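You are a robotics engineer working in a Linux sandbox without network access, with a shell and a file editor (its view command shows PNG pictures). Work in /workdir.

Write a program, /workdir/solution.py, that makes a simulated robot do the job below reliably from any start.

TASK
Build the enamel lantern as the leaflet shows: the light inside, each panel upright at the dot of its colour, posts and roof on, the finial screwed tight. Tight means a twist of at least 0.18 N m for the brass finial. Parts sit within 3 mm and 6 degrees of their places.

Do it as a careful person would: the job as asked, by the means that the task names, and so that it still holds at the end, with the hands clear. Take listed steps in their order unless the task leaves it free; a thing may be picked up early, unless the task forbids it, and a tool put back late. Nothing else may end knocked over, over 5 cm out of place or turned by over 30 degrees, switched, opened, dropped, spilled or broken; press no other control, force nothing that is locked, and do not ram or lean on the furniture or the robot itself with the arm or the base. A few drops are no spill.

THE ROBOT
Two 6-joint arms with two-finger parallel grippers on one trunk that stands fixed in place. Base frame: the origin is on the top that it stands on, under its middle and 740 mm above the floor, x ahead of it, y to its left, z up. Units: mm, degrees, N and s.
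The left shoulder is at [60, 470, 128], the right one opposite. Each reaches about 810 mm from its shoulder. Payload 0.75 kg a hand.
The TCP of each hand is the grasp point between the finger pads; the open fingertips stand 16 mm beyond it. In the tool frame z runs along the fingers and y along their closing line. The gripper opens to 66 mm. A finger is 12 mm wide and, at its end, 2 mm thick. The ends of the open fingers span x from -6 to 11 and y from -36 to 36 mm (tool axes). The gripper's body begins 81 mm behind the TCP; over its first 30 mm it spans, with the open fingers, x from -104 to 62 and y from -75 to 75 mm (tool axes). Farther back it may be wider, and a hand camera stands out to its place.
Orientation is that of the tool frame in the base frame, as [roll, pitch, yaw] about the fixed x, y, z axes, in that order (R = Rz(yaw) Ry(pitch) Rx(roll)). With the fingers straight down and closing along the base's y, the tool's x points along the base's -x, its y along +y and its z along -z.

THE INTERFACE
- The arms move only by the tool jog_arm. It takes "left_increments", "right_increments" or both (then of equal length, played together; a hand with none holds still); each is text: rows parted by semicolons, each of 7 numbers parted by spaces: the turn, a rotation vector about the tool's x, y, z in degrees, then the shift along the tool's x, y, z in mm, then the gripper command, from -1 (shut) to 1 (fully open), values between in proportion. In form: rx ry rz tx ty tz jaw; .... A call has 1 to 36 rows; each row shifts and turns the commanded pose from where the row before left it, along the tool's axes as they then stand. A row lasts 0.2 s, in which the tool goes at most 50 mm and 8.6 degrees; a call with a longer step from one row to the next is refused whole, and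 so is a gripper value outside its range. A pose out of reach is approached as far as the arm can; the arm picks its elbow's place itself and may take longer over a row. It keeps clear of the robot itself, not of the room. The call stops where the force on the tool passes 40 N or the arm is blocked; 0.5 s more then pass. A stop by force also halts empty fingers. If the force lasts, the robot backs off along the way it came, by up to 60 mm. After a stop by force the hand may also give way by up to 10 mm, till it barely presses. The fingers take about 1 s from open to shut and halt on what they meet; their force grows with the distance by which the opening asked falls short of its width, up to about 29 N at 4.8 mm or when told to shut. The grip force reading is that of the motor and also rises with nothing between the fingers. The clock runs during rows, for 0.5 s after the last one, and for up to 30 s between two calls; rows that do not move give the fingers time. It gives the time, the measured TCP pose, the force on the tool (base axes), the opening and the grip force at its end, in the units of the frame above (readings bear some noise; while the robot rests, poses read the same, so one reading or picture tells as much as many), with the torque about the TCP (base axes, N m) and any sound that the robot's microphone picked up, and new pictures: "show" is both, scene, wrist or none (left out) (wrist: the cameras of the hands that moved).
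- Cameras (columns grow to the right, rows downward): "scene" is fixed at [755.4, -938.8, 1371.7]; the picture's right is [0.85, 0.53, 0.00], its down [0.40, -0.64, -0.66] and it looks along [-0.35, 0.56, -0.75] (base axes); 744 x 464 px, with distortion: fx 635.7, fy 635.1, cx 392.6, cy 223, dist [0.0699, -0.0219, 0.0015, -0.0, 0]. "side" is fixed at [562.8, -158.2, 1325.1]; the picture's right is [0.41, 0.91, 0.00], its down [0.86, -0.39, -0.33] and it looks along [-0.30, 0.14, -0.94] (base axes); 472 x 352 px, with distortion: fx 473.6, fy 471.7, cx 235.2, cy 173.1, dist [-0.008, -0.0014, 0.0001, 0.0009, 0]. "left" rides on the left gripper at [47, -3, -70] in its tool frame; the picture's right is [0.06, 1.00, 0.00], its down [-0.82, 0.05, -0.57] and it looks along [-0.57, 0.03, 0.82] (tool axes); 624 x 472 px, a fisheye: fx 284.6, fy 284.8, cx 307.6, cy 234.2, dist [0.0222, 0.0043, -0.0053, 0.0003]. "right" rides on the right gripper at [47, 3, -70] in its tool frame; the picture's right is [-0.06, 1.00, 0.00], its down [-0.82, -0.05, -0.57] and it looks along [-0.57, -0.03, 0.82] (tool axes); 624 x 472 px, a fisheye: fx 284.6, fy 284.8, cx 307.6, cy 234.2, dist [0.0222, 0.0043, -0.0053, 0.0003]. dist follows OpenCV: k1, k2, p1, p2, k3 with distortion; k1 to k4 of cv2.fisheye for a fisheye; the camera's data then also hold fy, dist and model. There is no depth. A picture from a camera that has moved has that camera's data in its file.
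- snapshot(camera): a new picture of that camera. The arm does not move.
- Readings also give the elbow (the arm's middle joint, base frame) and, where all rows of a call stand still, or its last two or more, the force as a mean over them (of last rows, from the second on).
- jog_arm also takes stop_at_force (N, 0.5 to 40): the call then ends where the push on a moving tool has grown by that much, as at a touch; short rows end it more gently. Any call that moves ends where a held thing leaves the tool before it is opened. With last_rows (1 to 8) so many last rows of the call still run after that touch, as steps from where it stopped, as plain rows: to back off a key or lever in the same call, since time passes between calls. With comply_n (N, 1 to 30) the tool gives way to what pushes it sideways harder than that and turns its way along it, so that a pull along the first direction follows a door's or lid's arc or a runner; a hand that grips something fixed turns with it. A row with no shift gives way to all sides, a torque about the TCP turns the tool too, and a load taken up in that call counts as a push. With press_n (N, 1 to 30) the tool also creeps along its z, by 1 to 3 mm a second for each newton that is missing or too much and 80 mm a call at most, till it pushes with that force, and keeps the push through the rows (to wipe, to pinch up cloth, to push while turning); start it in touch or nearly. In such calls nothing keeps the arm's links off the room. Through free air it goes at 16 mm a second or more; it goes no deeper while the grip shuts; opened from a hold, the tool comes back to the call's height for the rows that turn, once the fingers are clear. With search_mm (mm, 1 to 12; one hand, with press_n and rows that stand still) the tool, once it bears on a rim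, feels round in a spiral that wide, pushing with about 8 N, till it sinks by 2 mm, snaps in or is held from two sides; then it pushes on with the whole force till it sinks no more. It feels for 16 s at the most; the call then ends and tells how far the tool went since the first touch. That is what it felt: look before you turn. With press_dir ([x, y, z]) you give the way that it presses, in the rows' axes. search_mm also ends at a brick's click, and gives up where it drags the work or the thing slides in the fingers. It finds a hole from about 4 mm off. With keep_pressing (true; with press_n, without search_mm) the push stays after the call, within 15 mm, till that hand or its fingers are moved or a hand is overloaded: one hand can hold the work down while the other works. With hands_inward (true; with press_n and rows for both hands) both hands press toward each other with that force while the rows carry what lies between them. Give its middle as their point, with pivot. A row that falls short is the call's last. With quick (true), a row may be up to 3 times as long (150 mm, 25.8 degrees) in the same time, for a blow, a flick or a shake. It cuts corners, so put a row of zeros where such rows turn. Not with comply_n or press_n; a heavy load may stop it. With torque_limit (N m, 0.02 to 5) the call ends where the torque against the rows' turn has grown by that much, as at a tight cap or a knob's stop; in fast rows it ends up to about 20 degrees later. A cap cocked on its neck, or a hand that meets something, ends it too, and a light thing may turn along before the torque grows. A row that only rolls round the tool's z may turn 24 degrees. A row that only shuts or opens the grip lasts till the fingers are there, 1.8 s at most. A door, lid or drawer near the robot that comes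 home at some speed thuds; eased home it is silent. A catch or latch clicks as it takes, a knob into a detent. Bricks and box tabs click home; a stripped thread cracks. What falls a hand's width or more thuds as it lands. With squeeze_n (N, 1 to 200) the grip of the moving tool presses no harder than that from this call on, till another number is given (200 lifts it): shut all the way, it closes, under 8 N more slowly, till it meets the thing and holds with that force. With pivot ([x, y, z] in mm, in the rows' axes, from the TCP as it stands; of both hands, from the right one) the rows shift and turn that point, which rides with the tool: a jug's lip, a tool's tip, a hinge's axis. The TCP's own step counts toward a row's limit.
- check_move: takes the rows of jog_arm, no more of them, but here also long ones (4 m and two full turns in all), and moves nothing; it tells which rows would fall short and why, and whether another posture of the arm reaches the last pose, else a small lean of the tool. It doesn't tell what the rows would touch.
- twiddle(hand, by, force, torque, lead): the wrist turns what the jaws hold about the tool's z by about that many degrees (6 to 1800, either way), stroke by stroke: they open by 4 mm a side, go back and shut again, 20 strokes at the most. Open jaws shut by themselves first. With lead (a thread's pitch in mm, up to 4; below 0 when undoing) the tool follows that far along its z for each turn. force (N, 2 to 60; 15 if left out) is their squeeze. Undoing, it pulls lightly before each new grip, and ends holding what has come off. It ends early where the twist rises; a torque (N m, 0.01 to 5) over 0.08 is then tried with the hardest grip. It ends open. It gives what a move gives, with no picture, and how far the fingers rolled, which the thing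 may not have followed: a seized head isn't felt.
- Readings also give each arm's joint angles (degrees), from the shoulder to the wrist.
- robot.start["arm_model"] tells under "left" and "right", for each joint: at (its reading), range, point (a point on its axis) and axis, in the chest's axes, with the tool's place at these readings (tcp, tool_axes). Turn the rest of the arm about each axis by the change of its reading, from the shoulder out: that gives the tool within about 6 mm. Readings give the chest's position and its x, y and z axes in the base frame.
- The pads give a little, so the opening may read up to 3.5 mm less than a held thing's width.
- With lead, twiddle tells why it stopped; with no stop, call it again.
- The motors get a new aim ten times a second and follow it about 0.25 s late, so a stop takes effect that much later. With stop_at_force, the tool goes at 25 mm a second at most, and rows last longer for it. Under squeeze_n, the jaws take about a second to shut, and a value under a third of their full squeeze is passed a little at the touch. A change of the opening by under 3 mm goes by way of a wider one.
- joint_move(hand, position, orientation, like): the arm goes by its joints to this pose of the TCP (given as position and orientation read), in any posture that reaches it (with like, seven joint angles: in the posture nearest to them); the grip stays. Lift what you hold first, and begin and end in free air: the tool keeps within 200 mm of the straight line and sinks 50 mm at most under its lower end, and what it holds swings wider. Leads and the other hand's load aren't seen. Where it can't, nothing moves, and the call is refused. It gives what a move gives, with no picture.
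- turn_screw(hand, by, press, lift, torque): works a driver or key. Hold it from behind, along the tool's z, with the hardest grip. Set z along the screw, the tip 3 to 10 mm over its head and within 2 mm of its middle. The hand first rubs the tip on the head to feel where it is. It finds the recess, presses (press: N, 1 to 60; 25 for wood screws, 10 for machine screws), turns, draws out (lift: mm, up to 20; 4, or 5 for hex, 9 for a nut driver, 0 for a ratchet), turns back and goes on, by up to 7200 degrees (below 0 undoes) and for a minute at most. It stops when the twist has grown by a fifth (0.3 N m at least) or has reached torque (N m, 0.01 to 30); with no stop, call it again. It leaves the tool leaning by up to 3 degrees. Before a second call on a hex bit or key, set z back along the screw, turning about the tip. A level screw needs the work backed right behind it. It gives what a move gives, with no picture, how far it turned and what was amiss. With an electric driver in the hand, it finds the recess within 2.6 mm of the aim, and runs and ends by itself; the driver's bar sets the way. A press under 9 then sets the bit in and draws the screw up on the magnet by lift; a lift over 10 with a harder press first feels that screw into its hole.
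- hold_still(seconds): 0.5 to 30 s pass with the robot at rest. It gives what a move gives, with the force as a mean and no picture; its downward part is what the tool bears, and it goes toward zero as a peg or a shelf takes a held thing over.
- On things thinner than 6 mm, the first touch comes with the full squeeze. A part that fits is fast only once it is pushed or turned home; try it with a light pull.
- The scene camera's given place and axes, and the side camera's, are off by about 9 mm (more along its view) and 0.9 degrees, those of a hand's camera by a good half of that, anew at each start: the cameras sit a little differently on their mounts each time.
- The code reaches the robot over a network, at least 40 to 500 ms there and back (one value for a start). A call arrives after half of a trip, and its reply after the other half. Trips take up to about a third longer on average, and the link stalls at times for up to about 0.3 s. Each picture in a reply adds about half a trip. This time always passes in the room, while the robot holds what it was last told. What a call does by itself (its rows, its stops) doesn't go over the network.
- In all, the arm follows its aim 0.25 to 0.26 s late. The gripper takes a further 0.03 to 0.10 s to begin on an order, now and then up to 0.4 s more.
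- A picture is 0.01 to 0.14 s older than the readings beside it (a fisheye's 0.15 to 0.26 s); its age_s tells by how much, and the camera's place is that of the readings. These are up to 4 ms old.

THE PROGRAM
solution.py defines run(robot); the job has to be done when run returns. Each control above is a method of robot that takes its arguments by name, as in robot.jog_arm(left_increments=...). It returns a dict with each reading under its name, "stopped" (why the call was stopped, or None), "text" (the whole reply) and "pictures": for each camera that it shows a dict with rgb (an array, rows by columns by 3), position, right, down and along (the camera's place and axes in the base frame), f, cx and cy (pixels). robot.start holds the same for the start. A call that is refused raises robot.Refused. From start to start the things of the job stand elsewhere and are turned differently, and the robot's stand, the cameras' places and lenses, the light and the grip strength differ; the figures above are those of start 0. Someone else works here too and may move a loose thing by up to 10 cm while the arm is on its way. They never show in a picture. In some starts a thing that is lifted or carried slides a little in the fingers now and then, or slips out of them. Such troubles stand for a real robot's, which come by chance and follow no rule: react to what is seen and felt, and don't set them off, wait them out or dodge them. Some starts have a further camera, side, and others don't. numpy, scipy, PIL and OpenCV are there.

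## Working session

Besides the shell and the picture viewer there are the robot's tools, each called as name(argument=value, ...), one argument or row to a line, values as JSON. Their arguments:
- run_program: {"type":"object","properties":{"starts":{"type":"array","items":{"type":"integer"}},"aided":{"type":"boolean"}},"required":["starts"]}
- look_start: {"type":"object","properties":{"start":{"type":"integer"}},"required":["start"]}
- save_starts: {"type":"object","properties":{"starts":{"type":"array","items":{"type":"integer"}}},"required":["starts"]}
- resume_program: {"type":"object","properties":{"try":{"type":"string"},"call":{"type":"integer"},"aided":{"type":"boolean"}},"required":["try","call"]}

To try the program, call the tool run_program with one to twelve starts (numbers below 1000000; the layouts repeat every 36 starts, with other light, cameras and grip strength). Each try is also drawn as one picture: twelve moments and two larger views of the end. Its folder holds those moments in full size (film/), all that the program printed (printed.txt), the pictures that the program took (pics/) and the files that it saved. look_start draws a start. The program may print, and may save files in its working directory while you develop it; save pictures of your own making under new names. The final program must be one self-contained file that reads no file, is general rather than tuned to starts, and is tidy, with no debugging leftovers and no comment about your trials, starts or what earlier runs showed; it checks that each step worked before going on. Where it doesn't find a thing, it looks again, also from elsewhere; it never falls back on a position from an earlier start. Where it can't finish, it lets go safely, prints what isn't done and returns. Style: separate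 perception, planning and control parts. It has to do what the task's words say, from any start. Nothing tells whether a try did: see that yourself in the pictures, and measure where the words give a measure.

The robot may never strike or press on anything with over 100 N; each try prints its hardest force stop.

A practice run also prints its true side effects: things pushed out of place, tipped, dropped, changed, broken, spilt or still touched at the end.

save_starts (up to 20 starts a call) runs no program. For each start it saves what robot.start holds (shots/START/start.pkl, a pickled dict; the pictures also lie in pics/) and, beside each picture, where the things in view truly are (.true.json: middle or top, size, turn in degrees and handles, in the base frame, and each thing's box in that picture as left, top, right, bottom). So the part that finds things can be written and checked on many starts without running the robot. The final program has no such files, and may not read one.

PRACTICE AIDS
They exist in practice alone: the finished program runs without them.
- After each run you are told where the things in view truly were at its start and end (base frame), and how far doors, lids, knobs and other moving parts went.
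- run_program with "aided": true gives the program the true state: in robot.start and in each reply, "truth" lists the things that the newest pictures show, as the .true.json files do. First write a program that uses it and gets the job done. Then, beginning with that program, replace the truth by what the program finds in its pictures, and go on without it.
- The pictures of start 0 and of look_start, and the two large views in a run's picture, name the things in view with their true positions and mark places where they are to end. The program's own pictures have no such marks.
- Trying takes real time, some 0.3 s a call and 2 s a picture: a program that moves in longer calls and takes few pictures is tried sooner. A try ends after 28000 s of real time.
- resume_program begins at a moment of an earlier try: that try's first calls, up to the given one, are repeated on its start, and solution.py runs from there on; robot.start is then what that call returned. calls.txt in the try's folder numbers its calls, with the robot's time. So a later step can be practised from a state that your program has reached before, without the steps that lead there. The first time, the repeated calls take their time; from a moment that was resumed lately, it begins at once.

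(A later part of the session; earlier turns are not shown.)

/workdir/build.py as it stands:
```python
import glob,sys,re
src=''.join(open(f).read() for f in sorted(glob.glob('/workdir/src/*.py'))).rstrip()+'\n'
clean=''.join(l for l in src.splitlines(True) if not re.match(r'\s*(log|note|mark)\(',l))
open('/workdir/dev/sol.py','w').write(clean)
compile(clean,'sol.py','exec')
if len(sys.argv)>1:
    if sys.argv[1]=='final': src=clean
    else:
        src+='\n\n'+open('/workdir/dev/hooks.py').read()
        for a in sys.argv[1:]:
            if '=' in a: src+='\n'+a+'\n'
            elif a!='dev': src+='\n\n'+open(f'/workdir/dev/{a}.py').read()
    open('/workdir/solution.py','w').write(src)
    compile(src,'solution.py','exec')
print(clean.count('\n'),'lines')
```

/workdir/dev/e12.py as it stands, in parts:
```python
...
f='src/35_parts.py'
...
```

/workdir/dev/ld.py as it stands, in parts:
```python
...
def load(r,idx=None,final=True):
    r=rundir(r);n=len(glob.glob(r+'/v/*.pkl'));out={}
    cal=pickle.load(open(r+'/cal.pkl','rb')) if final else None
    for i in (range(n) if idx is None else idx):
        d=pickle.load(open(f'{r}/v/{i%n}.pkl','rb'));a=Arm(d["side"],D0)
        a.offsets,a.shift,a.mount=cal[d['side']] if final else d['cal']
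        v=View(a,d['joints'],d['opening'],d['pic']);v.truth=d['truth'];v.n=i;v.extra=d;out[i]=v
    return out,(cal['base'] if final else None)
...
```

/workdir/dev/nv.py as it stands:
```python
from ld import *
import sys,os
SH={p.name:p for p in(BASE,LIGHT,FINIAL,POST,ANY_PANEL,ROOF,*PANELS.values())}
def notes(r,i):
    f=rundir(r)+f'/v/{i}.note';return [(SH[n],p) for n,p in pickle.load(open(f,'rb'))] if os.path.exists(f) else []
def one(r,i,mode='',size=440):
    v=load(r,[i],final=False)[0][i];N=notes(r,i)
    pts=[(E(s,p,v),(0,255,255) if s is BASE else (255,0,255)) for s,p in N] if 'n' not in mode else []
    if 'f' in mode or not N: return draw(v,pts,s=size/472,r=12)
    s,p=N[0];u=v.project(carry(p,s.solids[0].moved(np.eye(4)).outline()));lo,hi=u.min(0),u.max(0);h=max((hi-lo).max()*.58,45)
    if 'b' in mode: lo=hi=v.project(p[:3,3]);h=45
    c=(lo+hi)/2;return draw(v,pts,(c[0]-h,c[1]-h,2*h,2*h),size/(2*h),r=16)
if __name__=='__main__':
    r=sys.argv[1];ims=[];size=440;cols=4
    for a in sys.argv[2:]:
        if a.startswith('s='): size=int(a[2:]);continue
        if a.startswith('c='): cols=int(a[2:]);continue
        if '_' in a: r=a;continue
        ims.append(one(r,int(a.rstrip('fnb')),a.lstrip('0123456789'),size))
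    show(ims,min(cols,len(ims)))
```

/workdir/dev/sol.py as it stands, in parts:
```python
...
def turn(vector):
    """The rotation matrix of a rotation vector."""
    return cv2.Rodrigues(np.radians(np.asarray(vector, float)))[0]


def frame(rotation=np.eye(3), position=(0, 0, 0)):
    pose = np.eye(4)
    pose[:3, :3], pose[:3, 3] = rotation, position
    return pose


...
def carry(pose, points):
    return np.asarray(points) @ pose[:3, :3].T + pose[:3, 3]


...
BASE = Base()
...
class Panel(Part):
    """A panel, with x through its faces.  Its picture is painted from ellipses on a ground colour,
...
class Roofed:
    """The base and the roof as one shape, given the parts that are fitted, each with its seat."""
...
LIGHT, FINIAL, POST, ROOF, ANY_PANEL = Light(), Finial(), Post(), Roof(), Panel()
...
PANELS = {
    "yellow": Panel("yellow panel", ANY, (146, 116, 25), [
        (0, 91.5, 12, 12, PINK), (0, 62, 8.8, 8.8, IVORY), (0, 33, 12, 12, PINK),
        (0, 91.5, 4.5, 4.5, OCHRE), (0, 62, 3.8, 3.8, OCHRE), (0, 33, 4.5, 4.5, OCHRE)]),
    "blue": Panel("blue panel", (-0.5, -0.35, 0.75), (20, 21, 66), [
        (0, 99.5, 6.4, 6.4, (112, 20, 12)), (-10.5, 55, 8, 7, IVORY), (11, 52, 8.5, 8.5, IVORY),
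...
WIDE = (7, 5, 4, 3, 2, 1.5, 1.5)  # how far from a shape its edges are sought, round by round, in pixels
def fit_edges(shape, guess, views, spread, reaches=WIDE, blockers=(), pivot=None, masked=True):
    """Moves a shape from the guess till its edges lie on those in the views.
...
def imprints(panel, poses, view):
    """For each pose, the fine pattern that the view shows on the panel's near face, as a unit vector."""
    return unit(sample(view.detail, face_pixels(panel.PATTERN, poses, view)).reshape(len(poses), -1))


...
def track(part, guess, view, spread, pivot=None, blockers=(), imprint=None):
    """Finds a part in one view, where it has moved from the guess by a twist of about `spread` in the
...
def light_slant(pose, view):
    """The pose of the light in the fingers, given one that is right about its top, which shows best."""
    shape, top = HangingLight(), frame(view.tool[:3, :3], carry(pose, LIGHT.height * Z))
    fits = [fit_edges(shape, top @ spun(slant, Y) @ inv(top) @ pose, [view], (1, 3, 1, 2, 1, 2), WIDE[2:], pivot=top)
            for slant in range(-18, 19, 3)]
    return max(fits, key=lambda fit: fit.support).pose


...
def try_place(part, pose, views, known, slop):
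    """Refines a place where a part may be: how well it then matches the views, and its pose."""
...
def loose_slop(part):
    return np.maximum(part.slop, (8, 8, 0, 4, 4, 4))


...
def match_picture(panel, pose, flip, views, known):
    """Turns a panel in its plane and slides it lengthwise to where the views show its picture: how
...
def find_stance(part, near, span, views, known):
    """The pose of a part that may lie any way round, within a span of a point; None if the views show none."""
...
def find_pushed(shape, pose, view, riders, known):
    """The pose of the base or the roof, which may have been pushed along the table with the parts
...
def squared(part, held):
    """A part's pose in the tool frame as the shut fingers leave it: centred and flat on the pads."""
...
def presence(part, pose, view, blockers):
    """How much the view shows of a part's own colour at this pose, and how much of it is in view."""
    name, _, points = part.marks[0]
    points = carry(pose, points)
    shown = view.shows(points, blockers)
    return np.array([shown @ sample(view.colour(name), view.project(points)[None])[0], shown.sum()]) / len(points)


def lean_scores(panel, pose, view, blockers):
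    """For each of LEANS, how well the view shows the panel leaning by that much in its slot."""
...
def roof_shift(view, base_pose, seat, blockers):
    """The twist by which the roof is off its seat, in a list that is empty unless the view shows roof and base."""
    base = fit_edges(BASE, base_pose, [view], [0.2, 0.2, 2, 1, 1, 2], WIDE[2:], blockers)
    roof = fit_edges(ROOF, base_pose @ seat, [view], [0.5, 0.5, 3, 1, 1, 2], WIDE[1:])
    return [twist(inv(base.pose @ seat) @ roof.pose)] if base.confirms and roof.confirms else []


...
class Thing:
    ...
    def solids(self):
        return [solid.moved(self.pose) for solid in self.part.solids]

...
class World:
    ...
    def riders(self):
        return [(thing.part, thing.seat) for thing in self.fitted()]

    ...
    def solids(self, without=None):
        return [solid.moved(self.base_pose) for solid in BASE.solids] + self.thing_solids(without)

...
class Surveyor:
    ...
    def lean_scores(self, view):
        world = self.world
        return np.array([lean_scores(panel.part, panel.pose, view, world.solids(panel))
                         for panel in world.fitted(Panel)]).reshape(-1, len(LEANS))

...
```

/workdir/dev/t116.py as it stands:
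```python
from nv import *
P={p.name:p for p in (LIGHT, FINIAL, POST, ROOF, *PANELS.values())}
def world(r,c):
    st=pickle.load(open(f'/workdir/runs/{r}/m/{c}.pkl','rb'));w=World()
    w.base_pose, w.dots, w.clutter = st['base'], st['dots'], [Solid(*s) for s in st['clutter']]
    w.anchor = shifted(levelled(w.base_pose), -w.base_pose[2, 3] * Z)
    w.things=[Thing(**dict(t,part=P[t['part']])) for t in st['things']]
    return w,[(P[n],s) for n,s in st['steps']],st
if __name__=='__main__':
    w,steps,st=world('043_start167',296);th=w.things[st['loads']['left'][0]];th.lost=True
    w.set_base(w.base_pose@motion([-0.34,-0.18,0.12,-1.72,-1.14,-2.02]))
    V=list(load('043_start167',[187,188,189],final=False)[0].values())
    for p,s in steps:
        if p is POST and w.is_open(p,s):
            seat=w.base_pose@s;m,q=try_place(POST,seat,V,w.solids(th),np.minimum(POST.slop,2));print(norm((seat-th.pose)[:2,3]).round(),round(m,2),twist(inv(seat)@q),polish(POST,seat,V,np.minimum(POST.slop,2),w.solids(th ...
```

```bash
cd /workdir/dev && cat > t130.py <<'EOF'
from t116 import *
import traceback,warnings
warnings.simplefilter('error')
rng=np.random.default_rng(int(sys.argv[1]))
r='047_start170';V=list(load(r,range(0,170,3),final=False)[0].values())
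ms=sorted(int(os.path.basename(p)[:-4]) for p in glob.glob(f'/workdir/runs/{r}/m/*.pkl'))
W=[world(r,m)[0] for m in ms]
errs={};t0=time.time();n=0
while time.time()-t0<200:
    v=V[rng.integers(len(V))];w=W[rng.integers(len(W))];part=list(P.values())[rng.integers(len(P))]
    R=Rotation.random(random_state=rng).as_matrix() if rng.random()<.7 else turn(rng.uniform(0,360)*Z)
    pos=carry(v.tool,rng.normal(0,[60,60,80])+[0,0,60]) if rng.random()<.7 else rng.uniform([0,-400,0],[400,400,100])
    p=frame(R,pos);K=w.solids()
    calls=dict(track=lambda:track(part,p,v,part.give,None,K),fit=lambda:fit_edges(part,p,[v],part.slop,WIDE,K),
      place=lambda:try_place(part,p,[v,V[rng.integers(len(V))]],K,loose_slop(part)),base=lambda:fit_edges(BASE,p,[v],[1]*6,WIDE,K),
      pres=lambda:presence(POST,p,v,K),lean=lambda:lean_scores(PANELS['teal'],p,v,K),shift=lambda:roof_shift(v,p,frame(position=127*Z),K),
      imprint=lambda:track(PANELS['blue'],p,v,Panel.give,None,K,imprints(PANELS['blue'],p[None],V[0])[0]),
      mp=lambda:match_picture(PANELS['yellow'],p,0,[v],K),slant=lambda:light_slant(p,v),
      roofed=lambda:fit_edges(Roofed(W[-1].riders()),p,[v],[1]*6),sq=lambda:squared(part,inv(v.tool)@p),
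      stance=lambda:find_stance(part,pos,30,[v],K) if rng.random()<.15 else 0,
      pushed=lambda:find_pushed(BASE,frame(position=pos*[1,1,0]),v,w.riders(),[]) if rng.random()<.1 else 0)
    k=list(calls)[rng.integers(len(calls))];n+=1
    try: calls[k]()
    except Exception as e:
        key=(k,type(e).__name__,traceback.extract_tb(e.__traceback__)[-1].lineno)
        if key not in errs: print(key,part.name,str(e)[:150],[(f.name,f.lineno) for f in traceback.extract_tb(e.__traceback__)][2:],flush=True)
        errs[key]=errs.get(key,0)+1
print(n,errs)
EOF
python3 t130.py 0 & python3 t130.py 1; wait
```

```text
3787 {}
3860 {}Exception ignored in: <_io.FileIO name='/workdir/runs/047_start170/v/0.pkl' mode='rb' closefd=True>
Traceback (most recent call last):
  File "/workdir/dev/ld.py", line 11, in load
    d=pickle.load(open(f'{r}/v/{i%n}.pkl','rb'));a=Arm(d["side"],D0)
ResourceWarning: unclosed file <_io.BufferedReader name='/workdir/runs/047_start170/v/0.pkl'>
Exception ignored in: <_io.FileIO name='/workdir/runs/047_start170/v/3.pkl' mode='rb' closefd=True>
Traceback (most recent call last):
  File "/workdir/dev/ld.py", line 11, in load
    d=pickle.load(open(f'{r}/v/{i%n}.pkl','rb'));a=Arm(d["side"],D0)
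ResourceWarning: unclosed file <_io.BufferedReader name='/workdir/runs/047_start170/v/3.pkl'>
Exception ignored in: <_io.FileIO name='/workdir/runs/047_start170/v/6.pkl' mode='rb' closefd=True>
Traceback (most recent call last):
  File "/workdir/dev/ld.py", line 11, in load
    d=pickle.load(open(f'{r}/v/{i%n}.pkl','rb'));a=Arm(d["side"],D0)
ResourceWarning: unclosed file <_io.BufferedReader name='/workdir/runs/047_start170/v/6.pkl'>
Exception ignored in: <_io.FileIO name='/workdir/runs/047_start170/v/9.pkl' mode='rb' closefd=True>
Traceback (most recent call last):
  File "/workdir/dev/ld.py", line 11, in load
    d=pickle.load(open(f'{r}/v/{i%n}.pkl','rb'));a=Arm(d["side"],D0)
ResourceWarning: unclosed file <_io.BufferedReader name='/workdir/runs/047_start170/v/9.pkl'>
Exception ignored in: <_io.FileIO name='/workdir/runs/047_start170/v/12.pkl' mode='rb' closefd=True>
Traceback (most recent call last):
  File "/workdir/dev/ld.py", line 11, in load
    d=pickle.load(open(f'{r}/v/{i%n}.pkl','rb'));a=Arm(d["side"],D0)
ResourceWarning: unclosed file <_io.BufferedReader name='/workdir/runs/047_start170/v/12.pkl'>
Exception ignored in: <_io.FileIO name='/workdir/runs/047_start170/v/15.pkl' mode='rb' closefd=True>
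Traceback (most recent call last):
  File "/workdir/dev/ld.py", line 11, in load
    d=pickle.load(open(f'{r}/v/{i%n}.pkl','rb'));a=Arm(d["side"],D0)
ResourceWarning: unclosed file <_io.BufferedReader name='/workdir/runs/047_start170/v/15.pkl'>
Exception ignored in: <_io.FileIO name='/workdir/runs/047_start170/v/18.pkl' mode='rb' closefd=True>
Traceback (most recent call last):
  File "/workdir/dev/ld.py", line 11, in load
    d=pickle.load(open(f'{r}/v/{i%n}.pkl','rb'));a=Arm(d["side"],D0)
ResourceWarning: unclosed file <_io.BufferedReader name='/workdir/runs/047_start170/v/18.pkl'>
Exception ignored in: <_io.FileIO name='/workdir/runs/047_start170/v/21.pkl' mode='rb' closefd=True>
Traceback (most recent call last):
  File "/workdir/dev/ld.py", line 11, in load
    d=pickle.load(open(f'{r}/v/{i%n}.pkl','rb'));a=Arm(d["side"],D0)
ResourceWarning: unclosed file <_io.BufferedReader name='/workdir/runs/047_start170/v/21.pkl'>
Exception ignored in: <_io.FileIO name='/workdir/runs/047_start170/v/24.pkl' mode='rb' closefd=True>
Traceback (most recent call last):
  File "/workdir/dev/ld.py", line 11, in load
    d=pickle.load(open(f'{r}/v/{i%n}.pkl','rb'));a=Arm(d["side"],D0)
ResourceWarning: unclosed file <_io.BufferedReader name='/workdir/runs/047_start170/v/24.pkl'>
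Exception ignored in: <_io.FileIO name='/workdir/runs/047_start170/v/27.pkl' mode='rb' closefd=True>
Traceback (most recent call last):
  File "/workdir/dev/ld.py", line 11, in load
    d=pickle.load(open(f'{r}/v/{i%n}.pkl','rb'));a=Arm(d["side"],D0)
ResourceWarning: unclosed file <_io.BufferedReader name='/workdir/runs/047_start170/v/27.pkl'>
Exception ignored in: <_io.FileIO name='/workdir/runs/047_start170/v/30.pkl' mode='rb' closefd=True>
Traceback (most recent call last):
  File "/workdir/dev/ld.py", line 11, in load
    d=pickle.load(open(f'{r}/v/{i%n}.pkl','rb'));a=Arm(d["side"],D0)
ResourceWarning: unclosed file <_io.BufferedReader name='/workdir/runs/047_start170/v/30.pkl'>
Exception ignored in: <_io.FileIO name='/workdir/runs/047_start170/v/33.pkl' mode='rb' closefd=True>
Traceback (most recent call last):
  File "/workdir/dev/ld.py", line 11, in load
    d=pickle.load(open(f'{r}/v/{i%n}.pkl','rb'));a=Arm(d["side"],D0)
ResourceWarning: unclosed file <_io.BufferedReader name='/workdir/runs/047_start170/v/33.pkl'>
Exception ignored in: <_io.FileIO name='/workdir/runs/047_start170/v/36.pkl' mode='rb' closefd=True>
Traceback (most recent call last):
  File "/workdir/dev/ld.py", line 11, in load
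    d=pickle.load(open(f'{r}/v/{i%n}.pkl','rb'));a=Arm(d["side"],D0)
ResourceWarning: unclosed file <_io.BufferedReader name='/workdir/runs/047_start170/v/36.pkl'>
Exception ignored in: <_io.FileIO name='/workdir/runs/047_start170/v/39.pkl' mode='rb' closefd=True>
Traceback (most recent call last):
  File "/workdir/dev/ld.py", line 11, in load
    d=pickle.load(open(f'{r}/v/{i%n}.pkl','rb'));a=Arm(d["side"],D0)
ResourceWarning: unclosed file <_io.BufferedReader name='/workdir/runs/047_start170/v/39.pkl'>
Exception ignored in: <_io.FileIO name='/workdir/runs/047_start170/v/42.pkl' mode='rb' closefd=True>
Traceback (most recent call last):
  File "/workdir/dev/ld.py", line 11, in load
    d=pickle.load(open(f'{r}/v/{i%n}.pkl','rb'));a=Arm(d["side"],D0)
ResourceWarning: unclosed file <_io.BufferedReader name='/workdir/runs/047_start170/v/42.pkl'>
Exception ignored in: <_io.FileIO name='/workdir/runs/047_start170/v/45.pkl' mode='rb' closefd=True>
Traceback (most recent call last):
  File "/workdir/dev/ld.py", line 11, in load
    d=pickle.load(open(f'{r}/v/{i%n}.pkl','rb'));a=Arm(d["side"],D0)
ResourceWarning: unclosed file <_io.BufferedReader name='/workdir/runs/047_start170/v/45.pkl'>
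Exception ignored in: <_io.FileIO name='/workdir/runs/047_start170/v/48.pkl' mode='rb' closefd=True>
Traceback (most recent call last):
  File "/workdir/dev/ld.py", line 11, in load
    d=pickle.load(open(f'{r}/v/{i%n}.pkl','rb'));a=Arm(d["side"],D0)
ResourceWarning: unclosed file <_io.BufferedReader name='/workdir/runs/047_start170/v/48.pkl'>
Exception ignored in: <_io.FileIO name='/workdir/runs/047_start170/v/51.pkl' mode='rb' closefd=True>
Traceback (most recent call last):
  File "/workdir/dev/ld.py", line 11, in load
    d=pickle.load(open(f'{r}/v/{i%n}.pkl','rb'));a=Arm(d["side"],D0)
ResourceWarning: unclosed file <_io.BufferedReader name='/workdir/runs/047_start170/v/51.pkl'>
Exception ignored in: <_io.FileIO name='/workdir/runs/047_start170/v/54.pkl' mode='rb' closefd=True>
Traceback (most recent call last):
  File "/workdir/dev/ld.py", line 11, in load
    d=pickle.load(open(f'{r}/v/{i%n}.pkl','rb'));a=Arm(d["side"],D0)
ResourceWarning: unclosed file <_io.BufferedReader name='/workdir/runs/047_start170/v/54.pkl'>
Exception ignored in: <_io.FileIO name='/workdir/runs/047_start170/v/57.pkl' mode='rb' closefd=True>
Traceback (most recent call last):
  File "/workdir/dev/ld.py", line 11, in load
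    d=pickle.load(open(f'{r}/v/{i%n}.pkl','rb'));a=Arm(d["side"],D0)
ResourceWarning: unclosed file <_io.BufferedReader name='/workdir/runs/047_start170/v/57.pkl'>
Exception ignored in: <_io.FileIO name='/workdir/runs/047_start170/v/60.pkl' mode='rb' closefd=True>
Traceback (most recent call last):
  File "/workdir/dev/ld.py", line 11, in load
    d=pickle.load(open(f'{r}/v/{i%n}.pkl','rb'));a=Arm(d["side"],D0)
ResourceWarning: unclosed file <_io.BufferedReader name='/workdir/runs/047_start170/v/60.pkl'>
Exception ignored in: <_io.FileIO name='/workdir/runs/047_start170/v/63.pkl' mode='rb' closefd=True>
Traceback (most recent call last):
  File "/workdir/dev/ld.py", line 11, in load
    d=pickle.load(open(f'{r}/v/{i%n}.pkl','rb'));a=Arm(d["side"],D0)
ResourceWarning: unclosed file <_io.BufferedReader name='/workdir/runs/047_start170/v/63.pkl'>
Exception ignored in: <_io.FileIO name='/workdir/runs/047_start170/v/66.pkl' mode='rb' closefd=True>
Traceback (most recent call last):
  File "/workdir/dev/ld.py", line 11, in load
    d=pickle.load(open(f'{r}/v/{i%n}.pkl','rb'));a=Arm(d["side"],D0)
ResourceWarning: unclosed file <_io.BufferedReader name='/workdir/runs/047_start170/v/66.pkl'>
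Exception ignored in: <_io.FileIO name='/workdir/runs/047_start170/v/69.pkl' mode='rb' closefd=True>
Traceback (most recent call last):
  File "/workdir/dev/ld.py", line 11, in load
    d=pickle.load(open(f'{r}/v/{i%n}.pkl','rb'));a=Arm(d["side"],D0)
ResourceWarning: unclosed file <_io.BufferedReader name='/workdir/runs/047_start170/v/69.pkl'>
Exception ignored in: <_io.FileIO name='/workdir/runs/047_start170/v/72.pkl' mode='rb' closefd=True>
Traceback (most recent call last):
  File "/workdir/dev/ld.py", line 11, in load
    d=pickle.load(open(f'{r}/v/{i%n}.pkl','rb'));a=Arm(d["side"],D0)
ResourceWarning: unclosed file <_io.BufferedReader name='/workdir/runs/047_start170/v/72.pkl'>
Exception ignored in: <_io.FileIO name='/workdir/runs/047_start170/v/75.pkl' mode='rb' closefd=True>
Traceback (most recent call last):
  File "/workdir/dev/ld.py", line 11, in load
    d=pickle.load(open(f'{r}/v/{i%n}.pkl','rb'));a=Arm(d["side"],D0)
ResourceWarning: unclosed file <_io.BufferedReader name='/workdir/runs/047_start170/v/75.pkl'>
Exception ignored in: <_io.FileIO name='/workdir/runs/047_start170/v/0.pkl' mode='rb' closefd=True>
Traceback (most recent call last):
  File "/workdir/dev/ld.py", line 11, in load
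    d=pickle.load(open(f'{r}/v/{i%n}.pkl','rb'));a=Arm(d["side"],D0)
ResourceWarning: unclosed file <_io.BufferedReader name='/workdir/runs/047_start170/v/0.pkl'>
Exception ignored in: <_io.FileIO name='/workdir/runs/047_start170/v/78.pkl' mode='rb' closefd=True>
Traceback (most recent call last):
  File "/workdir/dev/ld.py", line 11, in load
    d=pickle.load(open(f'{r}/v/{i%n}.pkl','rb'));a=Arm(d["side"],D0)
ResourceWarning: unclosed file <_io.BufferedReader name='/workdir/runs/047_start170/v/78.pkl'>
Exception ignored in: <_io.FileIO name='/workdir/runs/047_start170/v/3.pkl' mode='rb' closefd=True>
Traceback (most recent call last):
  File "/workdir/dev/ld.py", line 11, in load
    d=pickle.load(open(f'{r}/v/{i%n}.pkl','rb'));a=Arm(d["side"],D0)
ResourceWarning: unclosed file <_io.BufferedReader name='/workdir/runs/047_start170/v/3.pkl'>
Exception ignored in: <_io.FileIO name='/workdir/runs/047_start170/v/81.pkl' mode='rb' closefd=True>
Traceback (most recent call last):
  File "/workdir/dev/ld.py", line 11, in load
    d=pickle.load(open(f'{r}/v/{i%n}.pkl','rb'));a=Arm(d["side"],D0)
ResourceWarning: unclosed file <_io.BufferedReader name='/workdir/runs/047_start170/v/81.pkl'>
Exception ignored in: <_io.FileIO name='/workdir/runs/047_start170/v/84.pkl' mode='rb' closefd=True>
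Traceback (most recent call last):
  File "/workdir/dev/ld.py", line 11, in load
    d=pickle.load(open(f'{r}/v/{i%n}.pkl','rb'));a=Arm(d["side"],D0)
ResourceWarning: unclosed file <_io.BufferedReader name='/workdir/runs/047_start170/v/84.pkl'>
Exception ignored in: <_io.FileIO name='/workdir/runs/047_start170/v/6.pkl' mode='rb' closefd=True>
Traceback (most recent call last):
  File "/workdir/dev/ld.py", line 11, in load
    d=pickle.load(open(f'{r}/v/{i%n}.pkl','rb'));a=Arm(d["side"],D0)
ResourceWarning: unclosed file <_io.BufferedReader name='/workdir/runs/047_start170/v/6.pkl'>
Exception ignored in: <_io.FileIO name='/workdir/runs/047_start170/v/87.pkl' mode='rb' closefd=True>
Traceback (most recent call last):
  File "/workdir/dev/ld.py", line 11, in load
    d=pickle.load(open(f'{r}/v/{i%n}.pkl','rb'));a=Arm(d["side"],D0)
ResourceWarning: unclosed file <_io.BufferedReader name='/workdir/runs/047_start170/v/87.pkl'>
Exception ignored in: <_io.FileIO name='/workdir/runs/047_start170/v/9.pkl' mode='rb' closefd=True>
Traceback (most recent call last):
  File "/workdir/dev/ld.py", line 11, in load
    d=pickle.load(open(f'{r}/v/{i%n}.pkl','rb'));a=Arm(d["side"],D0)
ResourceWarning: unclosed file <_io.BufferedReader name='/workdir/runs/047_start170/v/9.pkl'>
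Exception ignored in: <_io.FileIO name='/workdir/runs/047_start170/v/90.pkl' mode='rb' closefd=True>
Traceback (most recent call last):
  File "/workdir/dev/ld.py", line 11, in load
    d=pickle.load(open(f'{r}/v/{i%n}.pkl','rb'));a=Arm(d["side"],D0)
ResourceWarning: unclosed file <_io.BufferedReader name='/workdir/runs/047_start170/v/90.pkl'>
Exception ignored in: <_io.FileIO name='/workdir/runs/047_start170/v/12.pkl' mode='rb' closefd=True>
Traceback (most recent call last):
  File "/workdir/dev/ld.py", line 11, in load
    d=pickle.load(open(f'{r}/v/{i%n}.pkl','rb'));a=Arm(d["side"],D0)
ResourceWarning: unclosed file <_io.BufferedReader name='/workdir/runs/047_start170/v/12.pkl'>
Exception ignored in: <_io.FileIO name='/workdir/runs/047_start170/v/93.pkl' mode='rb' closefd=True>
Traceback (most recent call last):
  File "/workdir/dev/ld.py", line 11, in load
    d=pickle.load(open(f'{r}/v/{i%n}.pkl','rb'));a=Arm(d["side"],D0)
ResourceWarning: unclosed file <_io.BufferedReader name='/workdir/runs/047_start170/v/93.pkl'>
Exception ignored in: <_io.FileIO name='/workdir/runs/047_start170/v/15.pkl' mode='rb' closefd=True>
Traceback (most recent call last):
  File "/workdir/dev/ld.py", line 11, in load
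    d=pickle.load(open(f'{r}/v/{i%n}.pkl','rb'));a=Arm(d["side"],D0)
ResourceWarning: unclosed file <_io.BufferedReader name='/workdir/runs/047_start170/v/15.pkl'>
Exception ignored in: <_io.FileIO name='/workdir/runs/047_start170/v/96.pkl' mode='rb' closefd=True>
Traceback (most recent call last):
  File "/workdir/dev/ld.py", line 11, in load
    d=pickle.load(open(f'{r}/v/{i%n}.pkl','rb'));a=Arm(d["side"],D0)
ResourceWarning: unclosed file <_io.BufferedReader name='/workdir/runs/047_start170/v/96.pkl'>
Exception ignored in: <_io.FileIO name='/workdir/runs/047_start170/v/18.pkl' mode='rb' closefd=True>
Traceback (most recent call last):
  File "/workdir/dev/ld.py", line 11, in load
    d=pickle.load(open(f'{r}/v/{i%n}.pkl','rb'));a=Arm(d["side"],D0)
ResourceWarning: unclosed file <_io.BufferedReader name='/workdir/runs/047_start170/v/18.pkl'>
Exception ignored in: <_io.FileIO name='/workdir/runs/047_start170/v/99.pkl' mode='rb' closefd=True>
Traceback (most recent call last):
  File "/workdir/dev/ld.py", line 11, in load
    d=pickle.load(open(f'{r}/v/{i%n}.pkl','rb'));a=Arm(d["side"],D0)
ResourceWarning: unclosed file <_io.BufferedReader name='/workdir/runs/047_start170/v/99.pkl'>
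Exception ignored in: <_io.FileIO name='/workdir/runs/047_start170/v/102.pkl' mode='rb' closefd=True>
Traceback (most recent call last):
  File "/workdir/dev/ld.py", line 11, in load
    d=pickle.load(open(f'{r}/v/{i%n}.pkl','rb'));a=Arm(d["side"],D0)
ResourceWarning: unclosed file <_io.BufferedReader name='/workdir/runs/047_start170/v/102.pkl'>
Exception ignored in: <_io.FileIO name='/workdir/runs/047_start170/v/21.pkl' mode='rb' closefd=True>
Traceback (most recent call last):
  File "/workdir/dev/ld.py", line 11, in load
    d=pickle.load(open(f'{r}/v/{i%n}.pkl','rb'));a=Arm(d["side"],D0)
ResourceWarning: unclosed file <_io.BufferedReader name='/workdir/runs/047_start170/v/21.pkl'>
Exception ignored in: <_io.FileIO name='/workdir/runs/047_start170/v/105.pkl' mode='rb' closefd=True>
Traceback (most recent call last):
< truncated lines 218-536 >
...47_start170/v/96.pkl' mode='rb' closefd=True>
Traceback (most recent call last):
  File "/workdir/dev/ld.py", line 11, in load
    d=pickle.load(open(f'{r}/v/{i%n}.pkl','rb'));a=Arm(d["side"],D0)
ResourceWarning: unclosed file <_io.BufferedReader name='/workdir/runs/047_start170/v/96.pkl'>
Exception ignored in: <_io.FileIO name='/workdir/runs/047_start170/v/99.pkl' mode='rb' closefd=True>
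Traceback (most recent call last):
  File "/workdir/dev/ld.py", line 11, in load
    d=pickle.load(open(f'{r}/v/{i%n}.pkl','rb'));a=Arm(d["side"],D0)
ResourceWarning: unclosed file <_io.BufferedReader name='/workdir/runs/047_start170/v/99.pkl'>
Exception ignored in: <_io.FileIO name='/workdir/runs/047_start170/v/102.pkl' mode='rb' closefd=True>
Traceback (most recent call last):
  File "/workdir/dev/ld.py", line 11, in load
    d=pickle.load(open(f'{r}/v/{i%n}.pkl','rb'));a=Arm(d["side"],D0)
ResourceWarning: unclosed file <_io.BufferedReader name='/workdir/runs/047_start170/v/102.pkl'>
Exception ignored in: <_io.FileIO name='/workdir/runs/047_start170/v/105.pkl' mode='rb' closefd=True>
Traceback (most recent call last):
  File "/workdir/dev/ld.py", line 11, in load
    d=pickle.load(open(f'{r}/v/{i%n}.pkl','rb'));a=Arm(d["side"],D0)
ResourceWarning: unclosed file <_io.BufferedReader name='/workdir/runs/047_start170/v/105.pkl'>
Exception ignored in: <_io.FileIO name='/workdir/runs/047_start170/v/108.pkl' mode='rb' closefd=True>
Traceback (most recent call last):
  File "/workdir/dev/ld.py", line 11, in load
    d=pickle.load(open(f'{r}/v/{i%n}.pkl','rb'));a=Arm(d["side"],D0)
ResourceWarning: unclosed file <_io.BufferedReader name='/workdir/runs/047_start170/v/108.pkl'>
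Exception ignored in: <_io.FileIO name='/workdir/runs/047_start170/v/111.pkl' mode='rb' closefd=True>
Traceback (most recent call last):
  File "/workdir/dev/ld.py", line 11, in load
    d=pickle.load(open(f'{r}/v/{i%n}.pkl','rb'));a=Arm(d["side"],D0)
ResourceWarning: unclosed file <_io.BufferedReader name='/workdir/runs/047_start170/v/111.pkl'>
Exception ignored in: <_io.FileIO name='/workdir/runs/047_start170/v/114.pkl' mode='rb' closefd=True>
Traceback (most recent call last):
  File "/workdir/dev/ld.py", line 11, in load
    d=pickle.load(open(f'{r}/v/{i%n}.pkl','rb'));a=Arm(d["side"],D0)
ResourceWarning: unclosed file <_io.BufferedReader name='/workdir/runs/047_start170/v/114.pkl'>
Exception ignored in: <_io.FileIO name='/workdir/runs/047_start170/v/117.pkl' mode='rb' closefd=True>
Traceback (most recent call last):
  File "/workdir/dev/ld.py", line 11, in load
    d=pickle.load(open(f'{r}/v/{i%n}.pkl','rb'));a=Arm(d["side"],D0)
ResourceWarning: unclosed file <_io.BufferedReader name='/workdir/runs/047_start170/v/117.pkl'>
Exception ignored in: <_io.FileIO name='/workdir/runs/047_start170/v/120.pkl' mode='rb' closefd=True>
Traceback (most recent call last):
  File "/workdir/dev/ld.py", line 11, in load
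    d=pickle.load(open(f'{r}/v/{i%n}.pkl','rb'));a=Arm(d["side"],D0)
ResourceWarning: unclosed file <_io.BufferedReader name='/workdir/runs/047_start170/v/120.pkl'>
Exception ignored in: <_io.FileIO name='/workdir/runs/047_start170/v/123.pkl' mode='rb' closefd=True>
Traceback (most recent call last):
  File "/workdir/dev/ld.py", line 11, in load
    d=pickle.load(open(f'{r}/v/{i%n}.pkl','rb'));a=Arm(d["side"],D0)
ResourceWarning: unclosed file <_io.BufferedReader name='/workdir/runs/047_start170/v/123.pkl'>
Exception ignored in: <_io.FileIO name='/workdir/runs/047_start170/v/126.pkl' mode='rb' closefd=True>
Traceback (most recent call last):
  File "/workdir/dev/ld.py", line 11, in load
    d=pickle.load(open(f'{r}/v/{i%n}.pkl','rb'));a=Arm(d["side"],D0)
ResourceWarning: unclosed file <_io.BufferedReader name='/workdir/runs/047_start170/v/126.pkl'>
Exception ignored in: <_io.FileIO name='/workdir/runs/047_start170/v/129.pkl' mode='rb' closefd=True>
Traceback (most recent call last):
  File "/workdir/dev/ld.py", line 11, in load
    d=pickle.load(open(f'{r}/v/{i%n}.pkl','rb'));a=Arm(d["side"],D0)
ResourceWarning: unclosed file <_io.BufferedReader name='/workdir/runs/047_start170/v/129.pkl'>
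Exception ignored in: <_io.FileIO name='/workdir/runs/047_start170/v/132.pkl' mode='rb' closefd=True>
Traceback (most recent call last):
  File "/workdir/dev/ld.py", line 11, in load
    d=pickle.load(open(f'{r}/v/{i%n}.pkl','rb'));a=Arm(d["side"],D0)
ResourceWarning: unclosed file <_io.BufferedReader name='/workdir/runs/047_start170/v/132.pkl'>
Exception ignored in: <_io.FileIO name='/workdir/runs/047_start170/v/135.pkl' mode='rb' closefd=True>
Traceback (most recent call last):
  File "/workdir/dev/ld.py", line 11, in load
    d=pickle.load(open(f'{r}/v/{i%n}.pkl','rb'));a=Arm(d["side"],D0)
ResourceWarning: unclosed file <_io.BufferedReader name='/workdir/runs/047_start170/v/135.pkl'>
Exception ignored in: <_io.FileIO name='/workdir/runs/047_start170/v/138.pkl' mode='rb' closefd=True>
Traceback (most recent call last):
  File "/workdir/dev/ld.py", line 11, in load
    d=pickle.load(open(f'{r}/v/{i%n}.pkl','rb'));a=Arm(d["side"],D0)
ResourceWarning: unclosed file <_io.BufferedReader name='/workdir/runs/047_start170/v/138.pkl'>
Exception ignored in: <_io.FileIO name='/workdir/runs/047_start170/v/141.pkl' mode='rb' closefd=True>
Traceback (most recent call last):
  File "/workdir/dev/ld.py", line 11, in load
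    d=pickle.load(open(f'{r}/v/{i%n}.pkl','rb'));a=Arm(d["side"],D0)
ResourceWarning: unclosed file <_io.BufferedReader name='/workdir/runs/047_start170/v/141.pkl'>
Exception ignored in: <_io.FileIO name='/workdir/runs/047_start170/v/144.pkl' mode='rb' closefd=True>
Traceback (most recent call last):
  File "/workdir/dev/ld.py", line 11, in load
    d=pickle.load(open(f'{r}/v/{i%n}.pkl','rb'));a=Arm(d["side"],D0)
ResourceWarning: unclosed file <_io.BufferedReader name='/workdir/runs/047_start170/v/144.pkl'>
Exception ignored in: <_io.FileIO name='/workdir/runs/047_start170/v/147.pkl' mode='rb' closefd=True>
Traceback (most recent call last):
  File "/workdir/dev/ld.py", line 11, in load
    d=pickle.load(open(f'{r}/v/{i%n}.pkl','rb'));a=Arm(d["side"],D0)
ResourceWarning: unclosed file <_io.BufferedReader name='/workdir/runs/047_start170/v/147.pkl'>
Exception ignored in: <_io.FileIO name='/workdir/runs/047_start170/v/150.pkl' mode='rb' closefd=True>
Traceback (most recent call last):
  File "/workdir/dev/ld.py", line 11, in load
    d=pickle.load(open(f'{r}/v/{i%n}.pkl','rb'));a=Arm(d["side"],D0)
ResourceWarning: unclosed file <_io.BufferedReader name='/workdir/runs/047_start170/v/150.pkl'>
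Exception ignored in: <_io.FileIO name='/workdir/runs/047_start170/v/153.pkl' mode='rb' closefd=True>
Traceback (most recent call last):
  File "/workdir/dev/ld.py", line 11, in load
    d=pickle.load(open(f'{r}/v/{i%n}.pkl','rb'));a=Arm(d["side"],D0)
ResourceWarning: unclosed file <_io.BufferedReader name='/workdir/runs/047_start170/v/153.pkl'>
Exception ignored in: <_io.FileIO name='/workdir/runs/047_start170/v/156.pkl' mode='rb' closefd=True>
Traceback (most recent call last):
  File "/workdir/dev/ld.py", line 11, in load
    d=pickle.load(open(f'{r}/v/{i%n}.pkl','rb'));a=Arm(d["side"],D0)
ResourceWarning: unclosed file <_io.BufferedReader name='/workdir/runs/047_start170/v/156.pkl'>
Exception ignored in: <_io.FileIO name='/workdir/runs/047_start170/v/159.pkl' mode='rb' closefd=True>
Traceback (most recent call last):
  File "/workdir/dev/ld.py", line 11, in load
    d=pickle.load(open(f'{r}/v/{i%n}.pkl','rb'));a=Arm(d["side"],D0)
ResourceWarning: unclosed file <_io.BufferedReader name='/workdir/runs/047_start170/v/159.pkl'>
Exception ignored in: <_io.FileIO name='/workdir/runs/047_start170/v/162.pkl' mode='rb' closefd=True>
Traceback (most recent call last):
  File "/workdir/dev/ld.py", line 11, in load
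    d=pickle.load(open(f'{r}/v/{i%n}.pkl','rb'));a=Arm(d["side"],D0)
ResourceWarning: unclosed file <_io.BufferedReader name='/workdir/runs/047_start170/v/162.pkl'>
Exception ignored in: <_io.FileIO name='/workdir/runs/047_start170/v/165.pkl' mode='rb' closefd=True>
Traceback (most recent call last):
  File "/workdir/dev/ld.py", line 11, in load
    d=pickle.load(open(f'{r}/v/{i%n}.pkl','rb'));a=Arm(d["side"],D0)
ResourceWarning: unclosed file <_io.BufferedReader name='/workdir/runs/047_start170/v/165.pkl'>
Exception ignored in: <_io.FileIO name='/workdir/runs/047_start170/v/168.pkl' mode='rb' closefd=True>
Traceback (most recent call last):
  File "/workdir/dev/ld.py", line 11, in load
    d=pickle.load(open(f'{r}/v/{i%n}.pkl','rb'));a=Arm(d["side"],D0)
ResourceWarning: unclosed file <_io.BufferedReader name='/workdir/runs/047_start170/v/168.pkl'>
Exception ignored in: <_io.FileIO name='/workdir/runs/047_start170/m/26.pkl' mode='rb' closefd=True>
Traceback (most recent call last):
  File "/workdir/dev/t116.py", line 4, in world
    st=pickle.load(open(f'/workdir/runs/{r}/m/{c}.pkl','rb'));w=World()
ResourceWarning: unclosed file <_io.BufferedReader name='/workdir/runs/047_start170/m/26.pkl'>
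Exception ignored in: <_io.FileIO name='/workdir/runs/047_start170/m/47.pkl' mode='rb' closefd=True>
Traceback (most recent call last):
  File "/workdir/dev/t116.py", line 4, in world
    st=pickle.load(open(f'/workdir/runs/{r}/m/{c}.pkl','rb'));w=World()
ResourceWarning: unclosed file <_io.BufferedReader name='/workdir/runs/047_start170/m/47.pkl'>
Exception ignored in: <_io.FileIO name='/workdir/runs/047_start170/m/61.pkl' mode='rb' closefd=True>
Traceback (most recent call last):
  File "/workdir/dev/t116.py", line 4, in world
    st=pickle.load(open(f'/workdir/runs/{r}/m/{c}.pkl','rb'));w=World()
ResourceWarning: unclosed file <_io.BufferedReader name='/workdir/runs/047_start170/m/61.pkl'>
Exception ignored in: <_io.FileIO name='/workdir/runs/047_start170/m/73.pkl' mode='rb' closefd=True>
Traceback (most recent call last):
  File "/workdir/dev/t116.py", line 4, in world
    st=pickle.load(open(f'/workdir/runs/{r}/m/{c}.pkl','rb'));w=World()
ResourceWarning: unclosed file <_io.BufferedReader name='/workdir/runs/047_start170/m/73.pkl'>
Exception ignored in: <_io.FileIO name='/workdir/runs/047_start170/m/87.pkl' mode='rb' closefd=True>
Traceback (most recent call last):
  File "/workdir/dev/t116.py", line 4, in world
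    st=pickle.load(open(f'/workdir/runs/{r}/m/{c}.pkl','rb'));w=World()
ResourceWarning: unclosed file <_io.BufferedReader name='/workdir/runs/047_start170/m/87.pkl'>
Exception ignored in: <_io.FileIO name='/workdir/runs/047_start170/m/99.pkl' mode='rb' closefd=True>
Traceback (most recent call last):
  File "/workdir/dev/t116.py", line 4, in world
    st=pickle.load(open(f'/workdir/runs/{r}/m/{c}.pkl','rb'));w=World()
ResourceWarning: unclosed file <_io.BufferedReader name='/workdir/runs/047_start170/m/99.pkl'>
Exception ignored in: <_io.FileIO name='/workdir/runs/047_start170/m/111.pkl' mode='rb' closefd=True>
Traceback (most recent call last):
  File "/workdir/dev/t116.py", line 4, in world
    st=pickle.load(open(f'/workdir/runs/{r}/m/{c}.pkl','rb'));w=World()
ResourceWarning: unclosed file <_io.BufferedReader name='/workdir/runs/047_start170/m/111.pkl'>
Exception ignored in: <_io.FileIO name='/workdir/runs/047_start170/m/123.pkl' mode='rb' closefd=True>
Traceback (most recent call last):
  File "/workdir/dev/t116.py", line 4, in world
    st=pickle.load(open(f'/workdir/runs/{r}/m/{c}.pkl','rb'));w=World()
ResourceWarning: unclosed file <_io.BufferedReader name='/workdir/runs/047_start170/m/123.pkl'>
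Exception ignored in: <_io.FileIO name='/workdir/runs/047_start170/m/161.pkl' mode='rb' closefd=True>
Traceback (most recent call last):
  File "/workdir/dev/t116.py", line 4, in world
    st=pickle.load(open(f'/workdir/runs/{r}/m/{c}.pkl','rb'));w=World()
ResourceWarning: unclosed file <_io.BufferedReader name='/workdir/runs/047_start170/m/161.pkl'>
Exception ignored in: <_io.FileIO name='/workdir/runs/047_start170/m/173.pkl' mode='rb' closefd=True>
Traceback (most recent call last):
  File "/workdir/dev/t116.py", line 4, in world
    st=pickle.load(open(f'/workdir/runs/{r}/m/{c}.pkl','rb'));w=World()
ResourceWarning: unclosed file <_io.BufferedReader name='/workdir/runs/047_start170/m/173.pkl'>
Exception ignored in: <_io.FileIO name='/workdir/runs/047_start170/m/186.pkl' mode='rb' closefd=True>
Traceback (most recent call last):
  File "/workdir/dev/t116.py", line 4, in world
    st=pickle.load(open(f'/workdir/runs/{r}/m/{c}.pkl','rb'));w=World()
ResourceWarning: unclosed file <_io.BufferedReader name='/workdir/runs/047_start170/m/186.pkl'>
Exception ignored in: <_io.FileIO name='/workdir/runs/047_start170/m/200.pkl' mode='rb' closefd=True>
Traceback (most recent call last):
  File "/workdir/dev/t116.py", line 4, in world
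    st=pickle.load(open(f'/workdir/runs/{r}/m/{c}.pkl','rb'));w=World()
ResourceWarning: unclosed file <_io.BufferedReader name='/workdir/runs/047_start170/m/200.pkl'>
Exception ignored in: <_io.FileIO name='/workdir/runs/047_start170/m/212.pkl' mode='rb' closefd=True>
Traceback (most recent call last):
  File "/workdir/dev/t116.py", line 4, in world
    st=pickle.load(open(f'/workdir/runs/{r}/m/{c}.pkl','rb'));w=World()
ResourceWarning: unclosed file <_io.BufferedReader name='/workdir/runs/047_start170/m/212.pkl'>
Exception ignored in: <_io.FileIO name='/workdir/runs/047_start170/m/225.pkl' mode='rb' closefd=True>
Traceback (most recent call last):
  File "/workdir/dev/t116.py", line 4, in world
    st=pickle.load(open(f'/workdir/runs/{r}/m/{c}.pkl','rb'));w=World()
ResourceWarning: unclosed file <_io.BufferedReader name='/workdir/runs/047_start170/m/225.pkl'>
Exception ignored in: <_io.FileIO name='/workdir/runs/047_start170/m/260.pkl' mode='rb' closefd=True>
Traceback (most recent call last):
  File "/workdir/dev/t116.py", line 4, in world
    st=pickle.load(open(f'/workdir/runs/{r}/m/{c}.pkl','rb'));w=World()
ResourceWarning: unclosed file <_io.BufferedReader name='/workdir/runs/047_start170/m/260.pkl'>
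Exception ignored in: <_io.FileIO name='/workdir/runs/047_start170/m/267.pkl' mode='rb' closefd=True>
Traceback (most recent call last):
  File "/workdir/dev/t116.py", line 4, in world
    st=pickle.load(open(f'/workdir/runs/{r}/m/{c}.pkl','rb'));w=World()
ResourceWarning: unclosed file <_io.BufferedReader name='/workdir/runs/047_start170/m/267.pkl'>
Exception ignored in: <_io.FileIO name='/workdir/runs/047_start170/m/295.pkl' mode='rb' closefd=True>
Traceback (most recent call last):
  File "/workdir/dev/t116.py", line 4, in world
    st=pickle.load(open(f'/workdir/runs/{r}/m/{c}.pkl','rb'));w=World()
ResourceWarning: unclosed file <_io.BufferedReader name='/workdir/runs/047_start170/m/295.pkl'>
Exception ignored in: <_io.FileIO name='/workdir/runs/047_start170/m/349.pkl' mode='rb' closefd=True>
Traceback (most recent call last):
  File "/workdir/dev/t116.py", line 4, in world
    st=pickle.load(open(f'/workdir/runs/{r}/m/{c}.pkl','rb'));w=World()
ResourceWarning: unclosed file <_io.BufferedReader name='/workdir/runs/047_start170/m/349.pkl'>
```

```bash
cd /workdir && cat dev/x10.py && python3 build.py dev x10 "RESUME='048_start149:72'"
```

```text
def resumed(job):
    n = len(job.open_steps())
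    for _ in range(5):
        try:
            job.advance(); job.mishaps = 0
        except Trouble as e:
            log('MISHAP', e); job.mishaps += 1
        if len(job.open_steps()) < n: break
2629 lines
```

resume_program(
  try="048_start149",
  call=72,
)

```text
start 149: the program ran to its end; ended at 380 s after 18 calls; force stops 0; side effects: none; picture: runs/049_start149/film.png
truly, at the start (base frame, mm): lantern base middle [174.0, -13.0, 94.0], turned 87.0 degrees; blue crane panel middle [203.0, -279.0, 67.0], turned 90.0 degrees; teal pine panel middle [128.0, -189.0, 67.0], turned 90.0 degrees; yellow blossom panel middle [53.0, -280.0, 67.0], turned 90.0 degrees; blue crane panel middle [53.0, -190.0, 67.0], turned 90.0 degrees; teal pine panel middle [203.0, -189.0, 67.0], turned 90.0 degrees; yellow blossom panel middle [128.0, -279.0, 67.0], turned 90.0 degrees; red lantern post middle [95.0, 195.0, 63.0], turned 90.0 degrees; red lantern post middle [95.0, 255.0, 63.0], turned 90.0 degrees; red lantern post middle [95.0, 315.0, 63.0], turned 90.0 degrees; red lantern post middle [40.0, 195.0, 63.0], turned 90.0 degrees; red lantern post middle [40.0, 255.0, 63.0], turned 90.0 degrees; red lantern post middle [40.0, 315.0, 63.0], turned 90.0 degrees; cream ring light middle [304.0, -334.0, 25.0], turned -173.0 degrees; green lantern roof middle [204.0, 224.0, 34.0], turned 87.0 degrees; brass finial middle [339.0, -132.0, 13.0], turned 116.0 degrees
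truly, at the end (base frame, mm): lantern base middle [174.0, -13.0, 94.0], turned 87.0 degrees; blue crane panel middle [149.0, 38.0, 75.0], turned -153.0 degrees; teal pine panel middle [128.0, -189.0, 67.0], turned 90.0 degrees; yellow blossom panel middle [53.0, -280.0, 67.0], turned 90.0 degrees; blue crane panel middle [53.0, -190.0, 67.0], turned 90.0 degrees; teal pine panel middle [203.0, -189.0, 67.0], turned 90.0 degrees; yellow blossom panel middle [209.0, 40.0, 75.0], turned 147.0 degrees; red lantern post middle [95.0, 195.0, 63.0], turned 90.0 degrees; red lantern post middle [95.0, 255.0, 63.0], turned 90.0 degrees; red lantern post middle [95.0, 315.0, 63.0], turned 90.0 degrees; red lantern post middle [40.0, 195.0, 63.0], turned 90.0 degrees; red lantern post middle [40.0, 255.0, 63.0], turned 90.0 degrees; red lantern post middle [40.0, 315.0, 63.0], turned 90.0 degrees; cream ring light middle [174.0, -13.0, 37.0], turned 74.0 degrees; green lantern roof middle [204.0, 224.0, 34.0], turned 87.0 degrees; brass finial middle [339.0, -132.0, 13.0], turned 116.0 degrees
```

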